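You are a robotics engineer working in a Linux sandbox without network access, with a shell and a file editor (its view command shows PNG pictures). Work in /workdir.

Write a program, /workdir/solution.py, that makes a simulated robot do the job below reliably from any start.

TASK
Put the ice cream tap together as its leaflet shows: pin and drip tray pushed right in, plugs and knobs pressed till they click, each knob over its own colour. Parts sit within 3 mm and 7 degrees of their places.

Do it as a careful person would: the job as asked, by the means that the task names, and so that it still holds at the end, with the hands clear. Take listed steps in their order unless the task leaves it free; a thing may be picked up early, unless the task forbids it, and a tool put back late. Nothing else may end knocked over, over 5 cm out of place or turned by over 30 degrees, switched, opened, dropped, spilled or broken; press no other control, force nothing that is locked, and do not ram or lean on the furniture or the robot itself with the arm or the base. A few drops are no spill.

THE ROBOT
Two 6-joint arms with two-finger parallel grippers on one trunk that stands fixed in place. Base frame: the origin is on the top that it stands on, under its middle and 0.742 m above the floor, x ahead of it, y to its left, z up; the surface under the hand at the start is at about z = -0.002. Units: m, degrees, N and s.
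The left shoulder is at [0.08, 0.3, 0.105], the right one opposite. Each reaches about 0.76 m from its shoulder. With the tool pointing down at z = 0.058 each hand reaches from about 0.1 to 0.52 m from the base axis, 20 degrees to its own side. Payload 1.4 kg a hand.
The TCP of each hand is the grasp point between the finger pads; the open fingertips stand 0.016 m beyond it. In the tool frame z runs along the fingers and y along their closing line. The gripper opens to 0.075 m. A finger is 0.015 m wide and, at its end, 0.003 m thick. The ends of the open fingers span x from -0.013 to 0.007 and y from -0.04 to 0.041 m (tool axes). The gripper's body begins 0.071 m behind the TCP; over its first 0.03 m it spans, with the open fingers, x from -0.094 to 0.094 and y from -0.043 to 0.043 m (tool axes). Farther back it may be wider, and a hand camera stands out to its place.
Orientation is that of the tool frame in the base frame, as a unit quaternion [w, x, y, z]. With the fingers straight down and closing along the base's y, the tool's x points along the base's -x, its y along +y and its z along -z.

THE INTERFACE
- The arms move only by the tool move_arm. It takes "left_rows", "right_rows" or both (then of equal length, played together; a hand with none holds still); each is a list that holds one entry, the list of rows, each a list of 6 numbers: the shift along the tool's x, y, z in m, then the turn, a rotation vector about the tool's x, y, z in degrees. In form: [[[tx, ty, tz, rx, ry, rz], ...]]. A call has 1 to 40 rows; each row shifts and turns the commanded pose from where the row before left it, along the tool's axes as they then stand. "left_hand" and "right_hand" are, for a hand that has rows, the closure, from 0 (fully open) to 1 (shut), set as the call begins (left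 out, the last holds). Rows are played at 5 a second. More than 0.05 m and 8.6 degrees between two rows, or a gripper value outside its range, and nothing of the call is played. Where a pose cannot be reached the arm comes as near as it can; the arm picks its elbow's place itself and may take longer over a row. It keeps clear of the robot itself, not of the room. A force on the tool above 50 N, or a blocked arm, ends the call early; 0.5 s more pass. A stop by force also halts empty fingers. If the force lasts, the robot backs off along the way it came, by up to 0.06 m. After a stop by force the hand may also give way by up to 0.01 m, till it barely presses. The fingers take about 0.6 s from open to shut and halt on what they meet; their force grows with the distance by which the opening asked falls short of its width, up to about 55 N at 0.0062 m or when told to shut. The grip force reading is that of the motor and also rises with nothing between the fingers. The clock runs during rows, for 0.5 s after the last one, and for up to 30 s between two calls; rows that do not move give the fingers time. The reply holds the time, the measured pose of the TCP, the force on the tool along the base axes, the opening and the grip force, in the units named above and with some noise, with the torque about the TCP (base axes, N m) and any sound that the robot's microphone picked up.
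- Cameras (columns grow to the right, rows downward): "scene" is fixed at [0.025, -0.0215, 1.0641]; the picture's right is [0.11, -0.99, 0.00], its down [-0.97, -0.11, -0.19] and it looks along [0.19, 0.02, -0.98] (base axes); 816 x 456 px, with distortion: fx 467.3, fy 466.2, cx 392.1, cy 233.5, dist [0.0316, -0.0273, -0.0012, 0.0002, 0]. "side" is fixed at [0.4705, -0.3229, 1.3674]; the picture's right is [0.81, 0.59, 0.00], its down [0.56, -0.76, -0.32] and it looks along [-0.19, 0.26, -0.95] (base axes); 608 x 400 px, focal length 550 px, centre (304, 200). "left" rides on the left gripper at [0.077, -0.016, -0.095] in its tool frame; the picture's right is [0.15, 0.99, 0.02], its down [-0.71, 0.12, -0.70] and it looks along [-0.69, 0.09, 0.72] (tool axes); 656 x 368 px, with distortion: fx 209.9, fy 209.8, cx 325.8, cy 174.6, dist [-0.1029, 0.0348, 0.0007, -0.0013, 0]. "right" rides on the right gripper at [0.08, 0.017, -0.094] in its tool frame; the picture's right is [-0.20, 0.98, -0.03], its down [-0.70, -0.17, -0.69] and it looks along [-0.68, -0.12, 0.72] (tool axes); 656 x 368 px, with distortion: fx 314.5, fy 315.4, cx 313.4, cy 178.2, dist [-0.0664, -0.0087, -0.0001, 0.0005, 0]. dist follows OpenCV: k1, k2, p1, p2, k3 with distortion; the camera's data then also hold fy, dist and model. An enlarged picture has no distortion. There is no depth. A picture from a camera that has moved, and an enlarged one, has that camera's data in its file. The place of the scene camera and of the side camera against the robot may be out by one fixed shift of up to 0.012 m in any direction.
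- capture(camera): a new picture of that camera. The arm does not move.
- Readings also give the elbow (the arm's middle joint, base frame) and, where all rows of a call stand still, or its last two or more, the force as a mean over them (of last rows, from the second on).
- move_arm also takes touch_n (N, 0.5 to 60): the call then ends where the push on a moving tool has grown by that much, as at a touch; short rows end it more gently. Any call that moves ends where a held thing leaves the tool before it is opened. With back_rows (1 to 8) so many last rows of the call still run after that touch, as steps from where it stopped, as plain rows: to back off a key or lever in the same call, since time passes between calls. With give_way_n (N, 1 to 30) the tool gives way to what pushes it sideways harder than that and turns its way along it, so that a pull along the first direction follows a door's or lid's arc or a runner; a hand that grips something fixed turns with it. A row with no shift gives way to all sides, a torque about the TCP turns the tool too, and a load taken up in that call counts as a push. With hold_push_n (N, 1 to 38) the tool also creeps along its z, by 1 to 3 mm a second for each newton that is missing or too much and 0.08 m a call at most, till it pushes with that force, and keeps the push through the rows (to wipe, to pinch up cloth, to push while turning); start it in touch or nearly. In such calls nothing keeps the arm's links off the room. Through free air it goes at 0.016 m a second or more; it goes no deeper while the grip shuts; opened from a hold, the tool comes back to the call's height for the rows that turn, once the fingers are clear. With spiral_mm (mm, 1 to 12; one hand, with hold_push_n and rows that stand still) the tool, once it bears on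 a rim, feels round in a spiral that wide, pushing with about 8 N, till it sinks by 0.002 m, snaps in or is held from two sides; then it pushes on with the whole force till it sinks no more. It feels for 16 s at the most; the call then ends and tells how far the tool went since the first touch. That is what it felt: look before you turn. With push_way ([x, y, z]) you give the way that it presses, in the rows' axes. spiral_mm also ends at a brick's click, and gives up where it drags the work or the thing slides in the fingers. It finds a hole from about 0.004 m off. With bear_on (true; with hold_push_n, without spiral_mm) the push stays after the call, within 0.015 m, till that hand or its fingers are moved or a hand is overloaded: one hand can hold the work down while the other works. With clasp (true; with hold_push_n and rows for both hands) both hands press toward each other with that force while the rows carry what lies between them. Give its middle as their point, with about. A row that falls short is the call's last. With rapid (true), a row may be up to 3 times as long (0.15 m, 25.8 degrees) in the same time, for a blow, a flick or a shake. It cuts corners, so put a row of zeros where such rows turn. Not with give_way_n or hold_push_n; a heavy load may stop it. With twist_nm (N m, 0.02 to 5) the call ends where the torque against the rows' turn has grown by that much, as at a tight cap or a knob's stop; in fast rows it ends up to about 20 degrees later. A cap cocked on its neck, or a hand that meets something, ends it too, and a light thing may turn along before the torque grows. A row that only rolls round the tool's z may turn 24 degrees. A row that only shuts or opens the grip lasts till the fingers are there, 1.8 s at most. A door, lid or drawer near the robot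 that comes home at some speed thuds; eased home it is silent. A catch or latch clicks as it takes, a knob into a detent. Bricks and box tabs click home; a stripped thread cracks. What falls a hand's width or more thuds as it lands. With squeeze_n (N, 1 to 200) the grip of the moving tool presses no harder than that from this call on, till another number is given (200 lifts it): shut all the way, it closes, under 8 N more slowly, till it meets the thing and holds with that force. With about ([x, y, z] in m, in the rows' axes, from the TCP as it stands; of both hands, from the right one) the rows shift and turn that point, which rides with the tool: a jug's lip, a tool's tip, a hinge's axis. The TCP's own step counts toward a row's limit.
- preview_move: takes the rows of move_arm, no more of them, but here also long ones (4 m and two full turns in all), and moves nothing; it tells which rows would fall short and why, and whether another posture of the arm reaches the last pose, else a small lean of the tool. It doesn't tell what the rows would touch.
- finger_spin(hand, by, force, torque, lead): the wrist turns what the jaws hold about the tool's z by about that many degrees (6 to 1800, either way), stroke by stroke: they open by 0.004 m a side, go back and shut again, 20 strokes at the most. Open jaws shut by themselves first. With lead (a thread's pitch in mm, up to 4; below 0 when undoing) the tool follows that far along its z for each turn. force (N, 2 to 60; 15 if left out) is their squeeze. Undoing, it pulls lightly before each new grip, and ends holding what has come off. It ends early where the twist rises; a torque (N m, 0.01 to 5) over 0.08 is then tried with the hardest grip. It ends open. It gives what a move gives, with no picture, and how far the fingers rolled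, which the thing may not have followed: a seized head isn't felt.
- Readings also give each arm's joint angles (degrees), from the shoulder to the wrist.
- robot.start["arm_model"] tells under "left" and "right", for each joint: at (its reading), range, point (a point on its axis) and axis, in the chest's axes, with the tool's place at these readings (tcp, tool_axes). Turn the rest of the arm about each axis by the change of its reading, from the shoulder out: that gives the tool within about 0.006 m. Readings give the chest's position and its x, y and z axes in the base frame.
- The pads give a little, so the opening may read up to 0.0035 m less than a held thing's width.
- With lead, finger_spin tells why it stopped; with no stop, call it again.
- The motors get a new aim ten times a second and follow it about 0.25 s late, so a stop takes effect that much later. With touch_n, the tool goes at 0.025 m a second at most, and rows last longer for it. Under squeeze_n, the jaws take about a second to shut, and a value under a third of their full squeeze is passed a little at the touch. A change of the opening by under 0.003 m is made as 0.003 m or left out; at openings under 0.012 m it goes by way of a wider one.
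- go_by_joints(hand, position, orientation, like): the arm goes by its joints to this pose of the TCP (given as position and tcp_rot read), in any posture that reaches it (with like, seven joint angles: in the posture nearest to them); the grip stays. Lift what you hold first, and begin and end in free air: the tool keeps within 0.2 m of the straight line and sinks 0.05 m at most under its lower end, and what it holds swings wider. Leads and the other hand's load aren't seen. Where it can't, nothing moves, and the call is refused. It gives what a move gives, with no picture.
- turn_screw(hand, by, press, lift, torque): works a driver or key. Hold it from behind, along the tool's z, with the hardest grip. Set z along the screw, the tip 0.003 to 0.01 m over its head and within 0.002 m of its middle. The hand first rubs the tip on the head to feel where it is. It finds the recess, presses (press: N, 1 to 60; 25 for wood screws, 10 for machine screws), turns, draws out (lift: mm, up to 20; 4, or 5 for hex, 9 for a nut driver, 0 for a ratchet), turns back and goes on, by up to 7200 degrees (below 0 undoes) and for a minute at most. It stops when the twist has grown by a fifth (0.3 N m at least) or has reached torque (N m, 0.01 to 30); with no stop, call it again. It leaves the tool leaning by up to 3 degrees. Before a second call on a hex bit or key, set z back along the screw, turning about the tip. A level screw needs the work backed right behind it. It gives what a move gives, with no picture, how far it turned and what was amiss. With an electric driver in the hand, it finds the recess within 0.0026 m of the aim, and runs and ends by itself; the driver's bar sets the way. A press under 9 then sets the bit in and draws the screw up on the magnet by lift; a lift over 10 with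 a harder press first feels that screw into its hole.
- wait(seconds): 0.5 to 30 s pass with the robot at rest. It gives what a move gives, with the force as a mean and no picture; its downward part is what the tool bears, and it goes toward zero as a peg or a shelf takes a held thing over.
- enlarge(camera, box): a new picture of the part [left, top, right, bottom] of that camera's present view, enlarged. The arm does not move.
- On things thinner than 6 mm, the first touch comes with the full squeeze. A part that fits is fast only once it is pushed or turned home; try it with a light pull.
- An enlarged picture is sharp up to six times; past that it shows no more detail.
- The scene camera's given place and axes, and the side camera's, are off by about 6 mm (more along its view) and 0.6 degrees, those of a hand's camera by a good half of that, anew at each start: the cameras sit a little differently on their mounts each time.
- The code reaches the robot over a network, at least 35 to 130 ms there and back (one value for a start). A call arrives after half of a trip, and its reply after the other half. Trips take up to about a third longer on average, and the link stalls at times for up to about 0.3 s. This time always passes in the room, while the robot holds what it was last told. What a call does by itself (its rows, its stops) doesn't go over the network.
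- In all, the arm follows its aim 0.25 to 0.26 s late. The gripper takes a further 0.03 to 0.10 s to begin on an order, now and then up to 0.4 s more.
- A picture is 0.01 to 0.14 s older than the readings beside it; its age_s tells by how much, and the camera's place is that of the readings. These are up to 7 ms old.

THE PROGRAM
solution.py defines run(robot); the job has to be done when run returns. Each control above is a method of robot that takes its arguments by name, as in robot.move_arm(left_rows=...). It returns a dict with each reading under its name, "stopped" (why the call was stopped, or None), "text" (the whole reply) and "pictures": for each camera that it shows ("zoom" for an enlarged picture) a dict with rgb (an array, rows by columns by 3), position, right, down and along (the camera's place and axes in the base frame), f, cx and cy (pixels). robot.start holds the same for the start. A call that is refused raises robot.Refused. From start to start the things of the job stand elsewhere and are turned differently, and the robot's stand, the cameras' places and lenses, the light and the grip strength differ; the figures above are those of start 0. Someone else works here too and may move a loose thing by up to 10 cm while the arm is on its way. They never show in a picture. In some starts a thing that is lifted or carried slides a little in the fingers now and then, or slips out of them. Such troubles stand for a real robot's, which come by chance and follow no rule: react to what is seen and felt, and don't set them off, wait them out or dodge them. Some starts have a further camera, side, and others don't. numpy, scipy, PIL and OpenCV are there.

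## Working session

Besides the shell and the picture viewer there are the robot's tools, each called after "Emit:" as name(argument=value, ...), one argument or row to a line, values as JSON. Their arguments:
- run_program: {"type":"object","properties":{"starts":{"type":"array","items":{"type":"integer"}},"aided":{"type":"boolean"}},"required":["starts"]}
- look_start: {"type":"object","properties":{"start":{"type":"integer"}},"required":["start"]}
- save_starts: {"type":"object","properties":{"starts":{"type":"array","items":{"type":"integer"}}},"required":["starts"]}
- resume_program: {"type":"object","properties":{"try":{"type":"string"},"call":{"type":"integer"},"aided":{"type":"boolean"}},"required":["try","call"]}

Start 0 reads:
t: 0.0
left_position: [0.395, 0.2955, 0.1204]
left_tcp_rot: [-0.007, 0.0, 1.0, -0.004]
left_force: [0.8, 0.2, 0.1]
left_torque: [0.03, 0.03, 0.0]
left_width: 0.0749
left_finger_force: 0.0
left_joint angles: [0.5, 24.8, 0.0, 75.5, 80.5, 89.6, 0.5]
left_elbow: [0.1909, 0.299, 0.3451]
right_position: [0.3962, -0.2949, 0.1237]
right_tcp_rot: [-0.01, 0.001, 1.0, 0.004]
right_force: [0.0, 0.2, 0.8]
right_torque: [0.04, 0.0, -0.02]
right_width: 0.0749
right_finger_force: 0.1
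right_joint angles: [0.6, 25.6, 0.0, 73.7, 81.9, 89.6, 0.6]
right_elbow: [0.1942, -0.2991, 0.343]
chest position: [-0.0001, 0.0, 0.105]
chest axes: [[1.0, 0.0, 0.0], [0.0, 1.0, 0.0], [0.0, 0.0, 1.0]]
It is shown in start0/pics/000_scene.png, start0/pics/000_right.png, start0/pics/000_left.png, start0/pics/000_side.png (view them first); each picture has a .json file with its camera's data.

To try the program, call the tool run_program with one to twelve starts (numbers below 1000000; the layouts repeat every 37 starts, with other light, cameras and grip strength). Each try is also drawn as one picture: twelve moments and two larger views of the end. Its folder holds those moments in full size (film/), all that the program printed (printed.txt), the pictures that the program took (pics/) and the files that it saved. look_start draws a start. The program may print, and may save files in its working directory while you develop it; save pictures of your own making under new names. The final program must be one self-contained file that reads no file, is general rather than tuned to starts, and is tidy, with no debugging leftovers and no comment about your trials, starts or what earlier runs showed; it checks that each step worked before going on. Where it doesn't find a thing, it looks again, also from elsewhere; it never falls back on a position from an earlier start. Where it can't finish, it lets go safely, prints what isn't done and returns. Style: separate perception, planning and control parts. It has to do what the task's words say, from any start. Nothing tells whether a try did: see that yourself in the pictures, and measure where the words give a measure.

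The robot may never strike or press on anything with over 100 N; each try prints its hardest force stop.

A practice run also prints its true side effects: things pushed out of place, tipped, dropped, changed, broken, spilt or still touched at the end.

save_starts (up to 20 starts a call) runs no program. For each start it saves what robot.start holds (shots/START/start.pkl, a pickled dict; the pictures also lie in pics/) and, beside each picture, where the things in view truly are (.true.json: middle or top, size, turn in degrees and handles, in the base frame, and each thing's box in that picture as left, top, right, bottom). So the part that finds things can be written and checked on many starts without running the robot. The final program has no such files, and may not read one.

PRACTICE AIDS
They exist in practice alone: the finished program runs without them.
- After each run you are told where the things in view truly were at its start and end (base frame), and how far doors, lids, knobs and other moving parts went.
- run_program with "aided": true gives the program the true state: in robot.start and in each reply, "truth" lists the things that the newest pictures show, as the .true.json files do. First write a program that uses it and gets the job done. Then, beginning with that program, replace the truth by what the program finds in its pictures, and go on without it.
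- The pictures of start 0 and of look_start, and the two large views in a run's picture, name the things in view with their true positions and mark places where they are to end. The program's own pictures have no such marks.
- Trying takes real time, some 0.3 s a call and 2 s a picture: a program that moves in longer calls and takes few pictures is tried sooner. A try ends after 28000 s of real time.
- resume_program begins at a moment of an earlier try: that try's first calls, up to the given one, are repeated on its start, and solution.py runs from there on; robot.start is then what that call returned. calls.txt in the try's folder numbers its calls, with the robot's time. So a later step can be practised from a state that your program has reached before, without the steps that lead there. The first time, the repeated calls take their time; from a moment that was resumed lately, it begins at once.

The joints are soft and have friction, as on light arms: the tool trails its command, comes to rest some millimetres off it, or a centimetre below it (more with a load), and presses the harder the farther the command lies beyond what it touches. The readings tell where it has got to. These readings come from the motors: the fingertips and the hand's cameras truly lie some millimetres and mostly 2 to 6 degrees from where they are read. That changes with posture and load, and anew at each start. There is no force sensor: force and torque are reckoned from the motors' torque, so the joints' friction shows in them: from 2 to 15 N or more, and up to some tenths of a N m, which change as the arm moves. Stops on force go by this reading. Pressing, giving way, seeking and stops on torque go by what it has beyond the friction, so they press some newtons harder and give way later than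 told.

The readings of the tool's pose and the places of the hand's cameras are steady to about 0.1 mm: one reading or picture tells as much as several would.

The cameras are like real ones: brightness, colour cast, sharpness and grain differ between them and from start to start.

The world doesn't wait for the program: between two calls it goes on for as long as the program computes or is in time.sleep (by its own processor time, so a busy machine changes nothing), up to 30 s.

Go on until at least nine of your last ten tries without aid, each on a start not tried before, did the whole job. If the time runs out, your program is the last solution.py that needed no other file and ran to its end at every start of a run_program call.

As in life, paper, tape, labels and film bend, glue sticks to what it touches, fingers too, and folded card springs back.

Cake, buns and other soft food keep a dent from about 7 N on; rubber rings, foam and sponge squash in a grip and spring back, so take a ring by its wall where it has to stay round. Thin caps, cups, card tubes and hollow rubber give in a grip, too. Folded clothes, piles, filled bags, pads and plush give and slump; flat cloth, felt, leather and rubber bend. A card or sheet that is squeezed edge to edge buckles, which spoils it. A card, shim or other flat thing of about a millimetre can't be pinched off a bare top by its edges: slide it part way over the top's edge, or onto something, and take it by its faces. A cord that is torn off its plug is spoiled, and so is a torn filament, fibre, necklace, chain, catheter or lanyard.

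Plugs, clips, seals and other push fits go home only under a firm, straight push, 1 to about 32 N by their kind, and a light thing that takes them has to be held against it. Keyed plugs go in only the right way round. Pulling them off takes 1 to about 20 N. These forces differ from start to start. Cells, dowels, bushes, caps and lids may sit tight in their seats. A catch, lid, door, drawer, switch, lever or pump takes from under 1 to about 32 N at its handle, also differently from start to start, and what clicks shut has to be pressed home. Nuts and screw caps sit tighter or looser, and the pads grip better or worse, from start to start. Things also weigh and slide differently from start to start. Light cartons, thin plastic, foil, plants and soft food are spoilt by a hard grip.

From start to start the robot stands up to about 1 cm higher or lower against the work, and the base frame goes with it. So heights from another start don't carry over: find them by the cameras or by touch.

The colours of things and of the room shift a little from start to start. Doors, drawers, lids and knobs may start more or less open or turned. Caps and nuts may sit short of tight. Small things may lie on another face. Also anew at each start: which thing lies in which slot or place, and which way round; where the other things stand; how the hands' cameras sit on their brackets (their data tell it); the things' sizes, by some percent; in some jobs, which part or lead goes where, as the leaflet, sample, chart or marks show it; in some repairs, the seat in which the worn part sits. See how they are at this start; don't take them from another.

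```bash
cd /workdir; ls -laR . | head -60; cat start0/pics/*.json; nproc; python3 -c "import cv2,scipy,numpy;print(cv2.__version__,scipy.__version__,numpy.__version__)"
```

```text
.:
total 16
drwxr-xr-x  4 agent agent 4096 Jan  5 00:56 .
drwxr-xr-x 22 root  root  4096 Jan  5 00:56 ..
drwxr-xr-x  2 agent agent 4096 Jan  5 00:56 pics
drwxr-xr-x  3 agent agent 4096 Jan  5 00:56 start0

./pics:
total 8
drwxr-xr-x 2 agent agent 4096 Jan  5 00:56 .
drwxr-xr-x 4 agent agent 4096 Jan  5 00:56 ..

./start0:
total 12
drwxr-xr-x 3 agent agent 4096 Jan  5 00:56 .
drwxr-xr-x 4 agent agent 4096 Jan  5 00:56 ..
drwxr-xr-x 2 agent agent 4096 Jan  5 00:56 pics

./start0/pics:
total 1572
drwxr-xr-x 2 agent agent   4096 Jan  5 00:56 .
drwxr-xr-x 3 agent agent   4096 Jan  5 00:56 ..
-rw-r--r-- 1 agent agent    276 Jan  1  1970 000_left.json
-rw-r--r-- 1 agent agent 351798 Jan  1  1970 000_left.png
-rw-r--r-- 1 agent agent    280 Jan  1  1970 000_right.json
-rw-r--r-- 1 agent agent 272419 Jan  1  1970 000_right.png
-rw-r--r-- 1 agent agent    276 Jan  1  1970 000_scene.json
-rw-r--r-- 1 agent agent 545082 Jan  1  1970 000_scene.png
-rw-r--r-- 1 agent agent    198 Jan  1  1970 000_side.json
-rw-r--r-- 1 agent agent 408739 Jan  1  1970 000_side.png
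{"position": [0.3177, 0.2805, 0.2175], "right": [-0.1501, 0.9884, -0.0265], "down": [0.7162, 0.1271, 0.6862], "along": [0.6815, 0.084, -0.727], "f": 209.9, "cx": 325.8, "cy": 174.6, "fy": 209.8, "dist": [-0.1029, 0.0348, 0.0007, -0.0013, 0], "model": "radial", "age_s": 0.032}{"position": [0.3175, -0.2779, 0.2196], "right": [0.2027, 0.9786, 0.0335], "down": [0.7184, -0.1718, 0.6741], "along": [0.6655, -0.1127, -0.7378], "f": 314.5, "cx": 313.4, "cy": 178.2, "fy": 315.4, "dist": [-0.0664, -0.0087, -0.0001, 0.0005, 0], "model": "radial", "age_s": 0.049}{"position": [0.025, -0.0215, 1.0641], "right": [0.1105, -0.9939, 0.0], "down": [-0.9749, -0.1084, -0.1945], "along": [0.1933, 0.0215, -0.9809], "f": 467.3, "cx": 392.1, "cy": 233.5, "fy": 466.2, "dist": [0.0316, -0.0273, -0.0012, 0.0002, 0], "model": "radial", "age_s": 0.05}{"position": [0.4705, -0.3229, 1.3674], "right": [0.8071, 0.5904, 0.0], "down": [0.5593, -0.7645, -0.3206], "along": [-0.1893, 0.2588, -0.9472], "f": 549.5, "cx": 304.0, "cy": 200.0, "age_s": 0.059}2
4.12.0 1.16.1 2.3.5
```

View /workdir/start0/pics/000_scene.png

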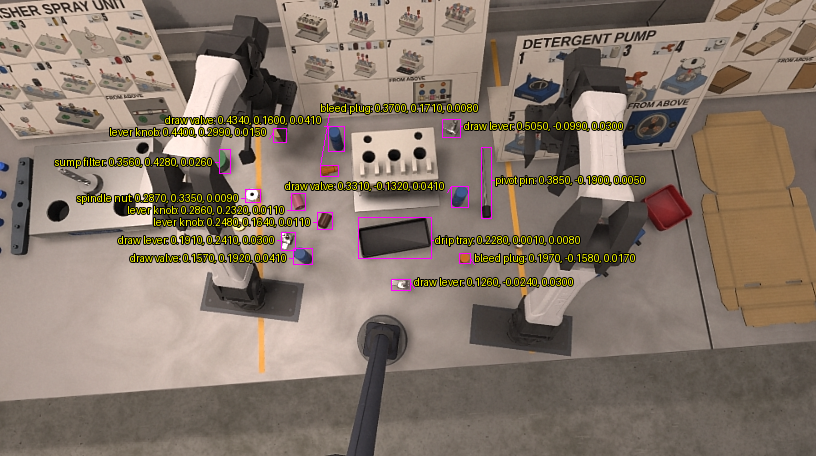

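View /workdir/start0/pics/000_right.png

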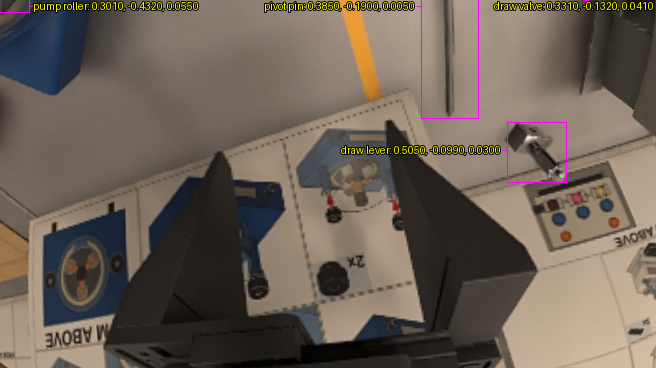

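View /workdir/start0/pics/000_left.png

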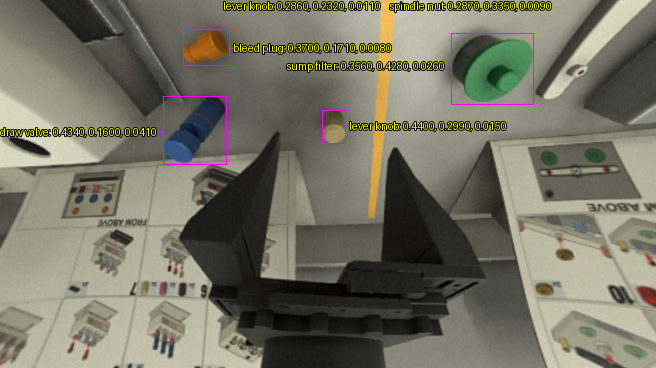

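View /workdir/start0/pics/000_side.png

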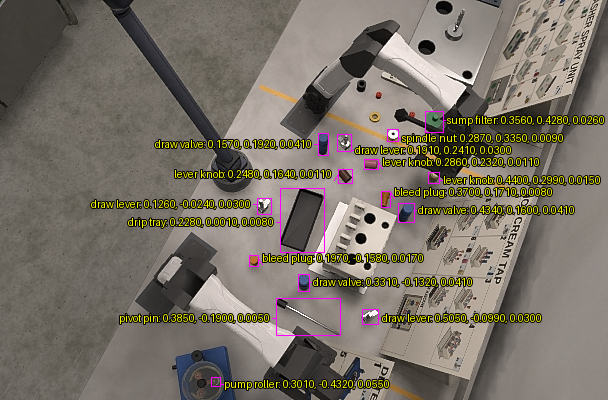

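Emit:
save_starts(
  starts=[0,1,2,3,4,5,6,7,8,9,10,11,12,13,14,15,16,17,18,19],
)

```text
shots/0: start.pkl, pics/000_scene.true.json, pics/000_right.true.json, pics/000_left.true.json, pics/000_side.true.json
shots/1: start.pkl, pics/000_scene.true.json, pics/000_right.true.json, pics/000_left.true.json, pics/000_side.true.json
shots/2: start.pkl, pics/000_scene.true.json, pics/000_right.true.json, pics/000_left.true.json, pics/000_side.true.json
shots/3: start.pkl, pics/000_scene.true.json, pics/000_right.true.json, pics/000_left.true.json, pics/000_side.true.json
shots/4: start.pkl, pics/000_scene.true.json, pics/000_right.true.json, pics/000_left.true.json, pics/000_side.true.json
shots/5: start.pkl, pics/000_scene.true.json, pics/000_right.true.json, pics/000_left.true.json, pics/000_side.true.json
shots/6: start.pkl, pics/000_scene.true.json, pics/000_right.true.json, pics/000_left.true.json, pics/000_side.true.json
shots/7: start.pkl, pics/000_scene.true.json, pics/000_right.true.json, pics/000_left.true.json, pics/000_side.true.json
shots/8: start.pkl, pics/000_scene.true.json, pics/000_right.true.json, pics/000_left.true.json, pics/000_side.true.json
shots/9: start.pkl, pics/000_scene.true.json, pics/000_right.true.json, pics/000_left.true.json, pics/000_side.true.json
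shots/10: start.pkl, pics/000_scene.true.json, pics/000_right.true.json, pics/000_left.true.json, pics/000_side.true.json
shots/11: start.pkl, pics/000_scene.true.json, pics/000_right.true.json, pics/000_left.true.json, pics/000_side.true.json
shots/12: start.pkl, pics/000_scene.true.json, pics/000_right.true.json, pics/000_left.true.json, pics/000_side.true.json
shots/13: start.pkl, pics/000_scene.true.json, pics/000_right.true.json, pics/000_left.true.json, pics/000_side.true.json
shots/14: start.pkl, pics/000_scene.true.json, pics/000_right.true.json, pics/000_left.true.json, pics/000_side.true.json
shots/15: start.pkl, pics/000_scene.true.json, pics/000_right.true.json, pics/000_left.true.json, pics/000_side.true.json
shots/16: start.pkl, pics/000_scene.true.json, pics/000_right.true.json, pics/000_left.true.json, pics/000_side.true.json
shots/17: start.pkl, pics/000_scene.true.json, pics/000_right.true.json, pics/000_left.true.json, pics/000_side.true.json
shots/18: start.pkl, pics/000_scene.true.json, pics/000_right.true.json, pics/000_left.true.json, pics/000_side.true.json
shots/19: start.pkl, pics/000_scene.true.json, pics/000_right.true.json, pics/000_left.true.json, pics/000_side.true.json
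```

```bash
cd /workdir; cat > solution.py <<'EOF'
import numpy as np
from PIL import Image
def run(robot):
    s=robot.start
    print({k:v for k,v in s.items() if k not in('pictures',)})
    def z(cam,box,name):
        r=robot.enlarge(camera=cam,box=box)
        p=r['pictures']['zoom']
        print(name,{k:v for k,v in p.items() if k!='rgb'},p['rgb'].shape, r['text'])
        Image.fromarray(p['rgb']).save(name+'.png')
    z('scene',[270,0,500,125],'leaf')
    z('scene',[275,0,395,70],'leafa')
    z('scene',[375,0,495,70],'leafb')
    z('scene',[275,45,395,115],'leafc')
    z('scene',[375,45,495,115],'leafd')
    z('scene',[330,115,470,215],'body')
    z('side',[300,190,410,300],'sbody')
    z('side',[370,190,560,400],'sleaf')
    z('scene',[260,110,520,300],'all')
EOF
```

```text
(no output)
```

Emit:
run_program(
  starts=[0],
  aided=true,
)

```text
start 0: the program ran to its end; ended at 3 s after 9 calls; force stops 0; side effects: none; picture: runs/002_start0/film.png
truly, at the start (base frame, m): draw valve middle [0.157, 0.192, 0.041], turned -23.0 degrees; draw lever middle [0.191, 0.241, 0.03], turned 77.0 degrees; draw valve middle [0.434, 0.16, 0.041], turned 148.0 degrees; draw lever middle [0.126, -0.024, 0.03], turned -4.0 degrees; draw valve middle [0.331, -0.132, 0.041], turned 38.0 degrees; draw lever middle [0.505, -0.099, 0.03], turned -20.0 degrees; pivot pin middle [0.385, -0.19, 0.005], turned -172.0 degrees; drip tray middle [0.228, 0.001, 0.008], turned -73.0 degrees; lever knob middle [0.44, 0.299, 0.015], turned 136.0 degrees; lever knob middle [0.286, 0.232, 0.011], turned 29.0 degrees; lever knob middle [0.248, 0.164, 0.011], turned 163.0 degrees; bleed plug middle [0.197, -0.158, 0.017], turned 73.0 degrees; bleed plug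 middle [0.37, 0.171, 0.008], turned -67.0 degrees; spindle nut middle [0.287, 0.335, 0.009], turned 130.0 degrees; sump filter middle [0.356, 0.428, 0.026], turned 149.0 degrees; pump roller middle [0.301, -0.432, 0.055], turned 138.0 degrees
truly, at the end (base frame, m): draw valve middle [0.157, 0.192, 0.041], turned -23.0 degrees; draw lever middle [0.191, 0.241, 0.03], turned 77.0 degrees; draw valve middle [0.434, 0.16, 0.041], turned 148.0 degrees; draw lever middle [0.126, -0.024, 0.03], turned -4.0 degrees; draw valve middle [0.331, -0.132, 0.041], turned 38.0 degrees; draw lever middle [0.505, -0.099, 0.03], turned -20.0 degrees; pivot pin middle [0.385, -0.19, 0.005], turned -172.0 degrees; drip tray middle [0.228, 0.001, 0.008], turned -73.0 degrees; lever knob middle [0.44, 0.299, 0.015], turned 136.0 degrees; lever knob middle [0.286, 0.232, 0.011], turned 29.0 degrees; lever knob middle [0.248, 0.164, 0.011], turned 163.0 degrees; bleed plug middle [0.197, -0.158, 0.017], turned 73.0 degrees; bleed plug middle [0.37, 0.171, 0.008], turned -67.0 degrees; spindle nut middle [0.287, 0.335, 0.009], turned 130.0 degrees; sump filter middle [0.356, 0.428, 0.026], turned 149.0 degrees; pump roller middle [0.301, -0.432, 0.055], turned 138.0 degrees
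'age_s': 0.094} (453, 816, 3) 3.56 times; it has an f, cx and cy of its own
leafa {'position': array([ 0.025 , -0.0215,  1.0641]), 'right': array([ 0.1105, -0.9939,  0.    ]), 'down': array([-0.9749, -0.1084, -0.1945]), 'along': array([ 0.1933,  0.0215, -0.9809]), 'f': 3050.3, 'cx': 778.4, 'cy': 1515.5, 'age_s': 0.082} (453, 816, 3) 6.53 times; it has an f, cx and cy of its own
leafb {'position': array([ 0.025 , -0.0215,  1.0641]), 'right': array([ 0.1105, -0.9939,  0.    ]), 'down': array([-0.9749, -0.1084, -0.1945]), 'along': array([ 0.1933,  0.0215, -0.9809]), 'f': 3053.9, 'cx': 129.2, 'cy': 1517.3, 'age_s': 0.063} (453, 816, 3) 6.54 times; it has an f, cx and cy of its own
leafc {'position': array([ 0.025 , -0.0215,  1.0641]), 'right': array([ 0.1105, -0.9939,  0.    ]), 'down': array([-0.9749, -0.1084, -0.1945]), 'along': array([ 0.1933,  0.0215, -0.9809]), 'f': 3039.4, 'cx': 777.6, 'cy': 1221.7, 'age_s': 0.061} (453, 816, 3) 6.50 times; it has an f, cx and cy of its own
leafd {'position': array([ 0.025 , -0.0215,  1.0641]), 'right': array([ 0.1105, -0.9939,  0.    ]), 'down': array([-0.9749, -0.1084, -0.1945]), 'along': array([ 0.1933,  0.0215, -0.9809]), 'f': 3039.4, 'cx': 130.0, 'cy': 1221.7, 'age_s': 0.102} (453, 816, 3) 6.50 times; it has an f, cx and cy of its own
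body {'position': array([ 0.025 , -0.0215,  1.0641]), 'right': array([ 0.1105, -0.9939,  0.    ]), 'down': array([-0.9749, -0.1084, -0.1945]), 'along': array([ 0.1933,  0.0215, -0.9809]), 'f': 2117.2, 'cx': 372.1, 'cy': 536.4, 'age_s': 0.044} (453, 816, 3) 4.53 times; it has an f, cx and cy of its own
sbody {'position': array([ 0.4705, -0.3229,  1.3674]), 'right': array([0.8071, 0.5904, 0.    ]), 'down': array([ 0.5593, -0.7645, -0.3206]), 'along': array([-0.1893,  0.2588, -0.9472]), 'f': 1998.2, 'cx': 118.5, 'cy': 36.4, 'age_s': 0.044} (400, 608, 3) 3.64 times; it has an f, cx and cy of its own
sleaf {'position': array([ 0.4705, -0.3229,  1.3674]), 'right': array([0.8071, 0.5904, 0.    ]), 'down': array([ 0.5593, -0.7645, -0.3206]), 'along': array([-0.1893,  0.2588, -0.9472]), 'f': 1046.7, 'cx': 29.0, 'cy': 19.0, 'age_s': 0.061} (400, 608, 3) 1.90 times; it has an f, cx and cy of its own
all {'position': array([ 0.025 , -0.0215,  1.0641]), 'right': array([ 0.1105, -0.9939,  0.    ]), 'down': array([-0.9749, -0.1084, -0.1945]), 'along': array([ 0.1933,  0.0215, -0.9809]), 'f': 1112.7, 'cx': 412.9, 'cy': 293.7, 'age_s': 0.077} (453, 816, 3) 2.38 times; it has an f, cx and cy of its own
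```

```bash
cd /workdir; ls -R runs | head -50; head -c 9000 runs/002_start0/printed.txt; cat shots/0/pics/000_scene.true.json
```

```text
runs:
002_start0

runs/002_start0:
all.png
body.png
calls.txt
film
film.png
leaf.png
leafa.png
leafb.png
leafc.png
leafd.png
pics
printed.txt
sbody.png
sleaf.png
solution.py

runs/002_start0/film:
00_0s.png
01_0s.png
02_0s.png
03_0s.png
04_0s.png
05_0s.png
06_3s.png
07_3s.png
08_3s.png
09_3s.png
10_3s.png
11_3s.png

runs/002_start0/pics:
000_left.json
000_left.png
000_right.json
000_right.png
000_scene.json
000_scene.png
000_side.json
000_side.png
001_zoom.json
001_zoom.png
002_zoom.json
002_zoom.png
003_zoom.json
003_zoom.png
004_zoom.json
{'stopped': None, 'text': 't: 0.0\nleft_position: [0.395, 0.2955, 0.1204]\nleft_tcp_rot: [-0.007, 0.0, 1.0, -0.004]\nleft_force: [0.8, 0.2, 0.1]\nleft_torque: [0.03, 0.03, 0.0]\nleft_width: 0.0749\nleft_finger_force: 0.0\nleft_joint angles: [0.5, 24.8, 0.0, 75.5, 80.5, 89.6, 0.5]\nleft_elbow: [0.1909, 0.299, 0.3451]\nright_position: [0.3962, -0.2949, 0.1237]\nright_tcp_rot: [-0.01, 0.001, 1.0, 0.004]\nright_force: [0.0, 0.2, 0.8]\nright_torque: [0.04, 0.0, -0.02]\nright_width: 0.0749\nright_finger_force: 0.1\nright_joint angles: [0.6, 25.6, 0.0, 73.7, 81.9, 89.6, 0.6]\nright_elbow: [0.1942, -0.2991, 0.343]\nchest position: [-0.0001, 0.0, 0.105]\nchest axes: [[1.0, 0.0, 0.0], [0.0, 1.0, 0.0], [0.0, 0.0, 1.0]]', 't': 0.0, 'left_position': [0.395, 0.2955, 0.1204], 'left_tcp_rot': [-0.007, 0.0, 1.0, -0.004], 'left_force': [0.8, 0.2, 0.1], 'left_torque': [0.03, 0.03, 0.0], 'left_width': 0.0749, 'left_finger_force': 0.0, 'left_joint angles': [0.5, 24.8, 0.0, 75.5, 80.5, 89.6, 0.5], 'left_elbow': [0.1909, 0.299, 0.3451], 'right_position': [0.3962, -0.2949, 0.1237], 'right_tcp_rot': [-0.01, 0.001, 1.0, 0.004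], 'right_force': [0.0, 0.2, 0.8], 'right_torque': [0.04, 0.0, -0.02], 'right_width': 0.0749, 'right_finger_force': 0.1, 'right_joint angles': [0.6, 25.6, 0.0, 73.7, 81.9, 89.6, 0.6], 'right_elbow': [0.1942, -0.2991, 0.343], 'chest position': [-0.0001, 0.0, 0.105], 'chest axes': [[1.0, 0.0, 0.0], [0.0, 1.0, 0.0], [0.0, 0.0, 1.0]], 'truth': [{'name': 'draw valve', 'centre': [0.157, 0.192, 0.041], 'size': [0.026, 0.026, 0.085], 'yaw': -23.0, 'tilt': 0, 'foot_top_z': [-0.002, 0.083]}, {'name': 'draw lever', 'centre': [0.191, 0.241, 0.03], 'size': [0.02, 0.038, 0.063], 'yaw': 77.0, 'tilt': 0, 'foot_top_z': [-0.002, 0.061]}, {'name': 'draw valve', 'centre': [0.434, 0.16, 0.041], 'size': [0.026, 0.026, 0.085], 'yaw': 148.0, 'tilt': 0, 'foot_top_z': [-0.002, 0.083]}, {'name': 'draw lever', 'centre': [0.126, -0.024, 0.03], 'size': [0.02, 0.038, 0.063], 'yaw': -4.0, 'tilt': 0, 'foot_top_z': [-0.002, 0.061]}, {'name': 'draw valve', 'centre': [0.331, -0.132, 0.041], 'size': [0.026, 0.026, 0.085], 'yaw': 38.0, 'tilt': 0, 'foot_top_z': [-0.002, 0.083]}, {'name': 'draw lever', 'centre': [0.505, -0.099, 0.03], 'size': [0.02, 0.038, 0.063], 'yaw': -20.0, 'tilt': 0, 'foot_top_z': [-0.002, 0.061]}, {'name': 'pivot pin', 'centre': [0.385, -0.19, 0.005], 'size': [0.171, 0.018, 0.018], 'yaw': -172.0, 'tilt': 3, 'foot_top_z': [-0.008, 0.018]}, {'name': 'drip tray', 'centre': [0.228, 0.001, 0.008], 'size': [0.158, 0.067, 0.02], 'yaw': -73.0, 'tilt': 0, 'foot_top_z': [-0.002, 0.018]}, {'name': 'lever knob', 'centre': [0.44, 0.299, 0.015], 'size': [0.025, 0.025, 0.033], 'yaw': 136.0, 'tilt': 0, 'foot_top_z': [-0.002, 0.032]}, {'name': 'lever knob', 'centre': [0.286, 0.232, 0.011], 'size': [0.025, 0.025, 0.033], 'yaw': 29.0, 'tilt': 90, 'foot_top_z': [-0.002, 0.023]}, {'name': 'lever knob', 'centre':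 [0.248, 0.164, 0.011], 'size': [0.025, 0.025, 0.033], 'yaw': 163.0, 'tilt': 90, 'foot_top_z': [-0.002, 0.023]}, {'name': 'bleed plug', 'centre': [0.197, -0.158, 0.017], 'size': [0.022, 0.022, 0.038], 'yaw': 73.0, 'tilt': 0, 'foot_top_z': [-0.002, 0.037]}, {'name': 'bleed plug', 'centre': [0.37, 0.171, 0.008], 'size': [0.022, 0.022, 0.038], 'yaw': -67.0, 'tilt': 83, 'foot_top_z': [-0.005, 0.022]}, {'name': 'spindle nut', 'centre': [0.287, 0.335, 0.009], 'size': [0.029, 0.029, 0.021], 'yaw': 130.0, 'tilt': 0, 'foot_top_z': [-0.002, 0.019]}, {'name': 'sump filter', 'centre': [0.356, 0.428, 0.026], 'size': [0.051, 0.051, 0.055], 'yaw': 149.0, 'tilt': 0, 'foot_top_z': [-0.002, 0.054]}, {'name': 'pump roller', 'centre': [0.301, -0.432, 0.055], 'size': [0.019, 0.019, 0.023], 'yaw': 138.0, 'tilt': 0, 'foot_top_z': [0.044, 0.067]}], 'arm_model': {'left': {'at': [0.53, 24.76, 0.01, 75.52, 80.5, 89.63, 0.53], 'range': [[-148.0, 173.0], [-88.0, 118.0], [0.0, 0.0], [2.0, 175.0], [-88.0, 88.0], [2.0, 178.0], [-118.0, 118.0]], 'point': [[0.06, 0.3, -0.0409], [0.08, 0.2998, 0.0], [0.08, 0.2998, 0.0], [0.1905, 0.2988, 0.2398], [0.4423, 0.2964, 0.2551], [0.4808, 0.2961, 0.1806], [0.4408, 0.2962, 0.1458]], 'axis': [[0.0, 0.0, -1.0], [0.0093, 1.0, 0.0], [0.0, 0.0, 0.0], [0.0093, 1.0, 0.0], [0.0093, 1.0, 0.0], [0.9999, -0.0093, -0.0136], [0.0136, 0.0063, 0.9999]], 'slides': [False, False, False, False, False, False, False], 'tcp': [0.395, 0.2954, 0.0154], 'tool_axes': [[-0.9999, 0.0002, 0.0136], [0.0001, 1.0, -0.0063], [-0.0136, -0.0063, -0.9999]]}, 'right': {'at': [0.58, 25.57, 0.0, 73.72, 81.94, 89.6, 0.64], 'range': [[-148.0, 173.0], [-88.0, 118.0], [0.0, 0.0], [2.0, 175.0], [-88.0, 88.0], [2.0, 178.0], [-118.0, 118.0]], 'point': [[0.06, -0.3, -0.0409], [0.08, -0.2998, 0.0], [0.08, -0.2998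, 0.0], [0.1939, -0.2986, 0.2382], [0.4454, -0.2961, 0.2579], [0.4833, -0.2957, 0.1831], [0.443, -0.2959, 0.1486]], 'axis': [[0.0, 0.0, 1.0], [-0.0101, 1.0, 0.0], [0.0, 0.0, 0.0], [-0.0101, 1.0, 0.0], [-0.0101, 1.0, 0.0], [-0.9997, -0.0101, 0.0214], [-0.0214, 0.0068, -0.9997]], 'slides': [False, False, False, False, False, False, False], 'tcp': [0.3962, -0.295, 0.0186], 'tool_axes': [[-0.9998, 0.001, 0.0215], [0.0012, 1.0, 0.0068], [-0.0214, 0.0068, -0.9997]]}}}
leaf {'position': array([ 0.025 , -0.0215,  1.0641]), 'right': array([ 0.1105, -0.9939,  0.    ]), 'down': array([-0.9749, -0.1084, -0.1945]), 'along': array([ 0.1933,  0.0215, -0.9809]), 'f': 1664.3, 'cx': 433.2, 'cy': 832.6, 'age_s': 0.094} (453, 816, 3) 3.56 times; it has an f, cx and cy of its own
leafa {'position': array([ 0.025 , -0.0215,  1.0641]), 'right': array([ 0.1105, -0.9939,  0.    ]), 'down': array([-0.9749, -0.1084, -0.1945]), 'along': array([ 0.1933,  0.0215, -0.9809]), 'f': 3050.3, 'cx': 778.4, 'cy': 1515.5, 'age_s': 0.082} (453, 816, 3) 6.53 times; it has an f, cx and cy of its own
leafb {'position': array([ 0.025 , -0.0215,  1.0641]), 'right': array([ 0.1105, -0.9939,  0.    ]), 'down': array([-0.9749, -0.1084, -0.1945]), 'along': array([ 0.1933,  0.0215, -0.9809]), 'f': 3053.9, 'cx': 129.2, 'cy': 1517.3, 'age_s': 0.063} (453, 816, 3) 6.54 times; it has an f, cx and cy of its own
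leafc {'position': array([ 0.025 , -0.0215,  1.0641]), 'right': array([ 0.1105, -0.9939,  0.    ]), 'down': array([-0.9749, -0.1084, -0.1945]), 'along': array([ 0.1933,  0.0215, -0.9809]), 'f': 3039.4, 'cx': 777.6, 'cy': 1221.7, 'age_s': 0.061} (453, 816, 3) 6.50 times; it has an f, cx and cy of its own
leafd {'position': array([ 0.025 , -0.0215,  1.0641]), 'right': array([ 0.1105, -0.9939,  0.    ]), 'down': array([-0.9749, -0.1084, -0.1945]), 'along': array([ 0.1933,  0.0215, -0.9809]), 'f': 3039.4, 'cx': 130.0, 'cy': 1221.7, 'age_s': 0.102} (453, 816, 3) 6.50 times; it has an f, cx and cy of its own
body {'position': array([ 0.025 , -0.0215,  1.0641]), 'right': array([ 0.1105, -0.9939,  0.    ]), 'down': array([-0.9749, -0.1084, -0.1945]), 'along': array([ 0.1933,  0.0215, -0.9809]), 'f': 2117.2, 'cx': 372.1, 'cy': 536.4, 'age_s': 0.044} (453, 816, 3) 4.53 times; it has an f, cx and cy of its own
sbody {'position': array([ 0.4705, -0.3229,  1.3674]), 'right': array([0.8071, 0.5904, 0.    ]), 'down': array([ 0.5593, -0.7645, -0.3206]), 'along': array([-0.1893,  0.2588, -0.9472]), 'f': 1998.2, 'cx': 118.5, 'cy': 36.4, 'age_s': 0.044} (400, 608, 3) 3.64 times; it has an f, cx and cy of its own
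sleaf {'position': array([ 0.4705, -0.3229,  1.3674]), 'right': array([0.8071, 0.5904, 0.    ]), 'down': array([ 0.5593, -0.7645, -0.3206]), 'along': array([-0.1893,  0.2588, -0.9472]), 'f': 1046.7, 'cx': 29.0, 'cy': 19.0, 'age_s': 0.061} (400, 608, 3) 1.90 times; it has an f, cx and cy of its own
all {'position': array([ 0.025 , -0.0215,  1.0641]), 'right': array([ 0.1105, -0.9939,  0.    ]), 'down': array([-0.9749, -0.1084, -0.1945]), 'along': array([ 0.1933,  0.0215, -0.9809]), 'f': 1112.7, 'cx': 412.9, 'cy': 293.7, 'age_s': 0.077} (453, 816, 3) 2.38 times; it has an f, cx and cy of its own
{"time_s": 0.0, "things": [{"name": "draw valve", "centre": [0.157, 0.192, 0.041], "size": [0.026, 0.026, 0.085], "yaw": -23.0, "tilt": 0, "foot_top_z": [-0.002, 0.083], "box": [293, 248, 312, 264]}, {"name": "draw lever", "centre": [0.191, 0.241, 0.03], "size": [0.02, 0.038, 0.063], "yaw": 77.0, "tilt": 0, "foot_top_z": [-0.002, 0.061], "box": [281, 232, 295, 250]}, {"name": "draw valve", "centre": [0.434, 0.16, 0.041], "size": [0.026, 0.026, 0.085], "yaw": 148.0, "tilt": 0, "foot_top_z": [-0.002, 0.083], "box": [328, 126, 344, 151]}, {"name": "draw lever", "centre": [0.126, -0.024, 0.03], "size": [0.02, 0.038, 0.063], "yaw": -4.0, "tilt": 0, "foot_top_z": [-0.002, 0.061], "box": [391, 279, 410, 290]}, {"name": "draw valve", "centre": [0.331, -0.132, 0.041], "size": [0.026, 0.026, 0.085], "yaw": 38.0, "tilt": 0, "foot_top_z": [-0.002, 0.083], "box": [451, 186, 468, 207]}, {"name": "draw lever", "centre": [0.505, -0.099, 0.03], "size": [0.02, 0.038, 0.063], "yaw": -20.0, "tilt": 0, "foot_top_z": [-0.002, 0.061], "box": [442, 119, 460, 137]}, {"name": "pivot pin", "centre": [0.385, -0.19, 0.005], "size": [0.171, 0.018, 0.018], "yaw": -172.0, "tilt": 3, "foot_top_z": [-0.008, 0.018],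 "box": [481, 147, 491, 218]}, {"name": "drip tray", "centre": [0.228, 0.001, 0.008], "size": [0.158, 0.067, 0.02], "yaw": -73.0, "tilt": 0, "foot_top_z": [-0.002, 0.018], "box": [358, 217, 431, 258]}, {"name": "lever knob", "centre": [0.44, 0.299, 0.015], "size": [0.025, 0.025, 0.033], "yaw": 136.0, "tilt": 0, "foot_top_z": [-0.002, 0.032], "box": [273, 128, 286, 142]}, {"name": "lever knob", "centre": [0.286, 0.232, 0.011], "size": [0.025, 0.025, 0.033], "yaw": 29.0, "tilt": 90, "foot_top_z": [-0.002, 0.023], "box": [291, 193, 305, 210]}, {"name": "lever knob", "centre": [0.248, 0.164, 0.011], "size": [0.025, 0.025, 0.033], "yaw": 163.0, "tilt": 90, "foot_top_z": [-0.002, 0.023], "box": [317, 212, 332, 229]}, {"name": "bleed plug", "centre": [0.197, -0.158, 0.017], "size": [0.022, 0.022, 0.038], "yaw": 73.0, "tilt": 0, "foot_top_z": [-0.002, 0.037], "box": [459, 253, 470, 263]}, {"name": "bleed plug", "centre": [0.37, 0.171, 0.008], "size": [0.022, 0.022, 0.038], "yaw": -67.0, "tilt": 83, "foot_top_z": [-0.005, 0.022], "box": [320, 165, 338, 176]}, {"name": "spindle nut", "centre": [0.287, 0.335, 0.009], "size": [0.029, 0.029, 0.021], "yaw": 130.0, "tilt": 0, "foot_top_z": [-0.002, 0.019], "box": [245, 189, 260, 202]}, {"name": "sump filter", "centre": [0.356, 0.428, 0.026], "size": [0.051, 0.051, 0.055], "yaw": 149.0, "tilt": 0, "foot_top_z": [-0.002, 0.054], "box": [219, 149, 230, 173]}, {"name": "pump roller", "centre": [0.301, -0.432, 0.055], "size": [0.019, 0.019, 0.023], "yaw": 138.0, "tilt": 0, "foot_top_z": [0.044, 0.067]}]}
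```

View /workdir/runs/002_start0/leaf.png

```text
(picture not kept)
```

View /workdir/runs/002_start0/all.png

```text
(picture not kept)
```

View /workdir/runs/002_start0/film.png

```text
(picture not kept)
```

View /workdir/runs/002_start0/leafa.png

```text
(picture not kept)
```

View /workdir/runs/002_start0/leafb.png

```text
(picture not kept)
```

View /workdir/runs/002_start0/leafc.png

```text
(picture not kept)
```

View /workdir/runs/002_start0/leafd.png

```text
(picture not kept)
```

View /workdir/runs/002_start0/body.png

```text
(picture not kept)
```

View /workdir/runs/002_start0/sbody.png

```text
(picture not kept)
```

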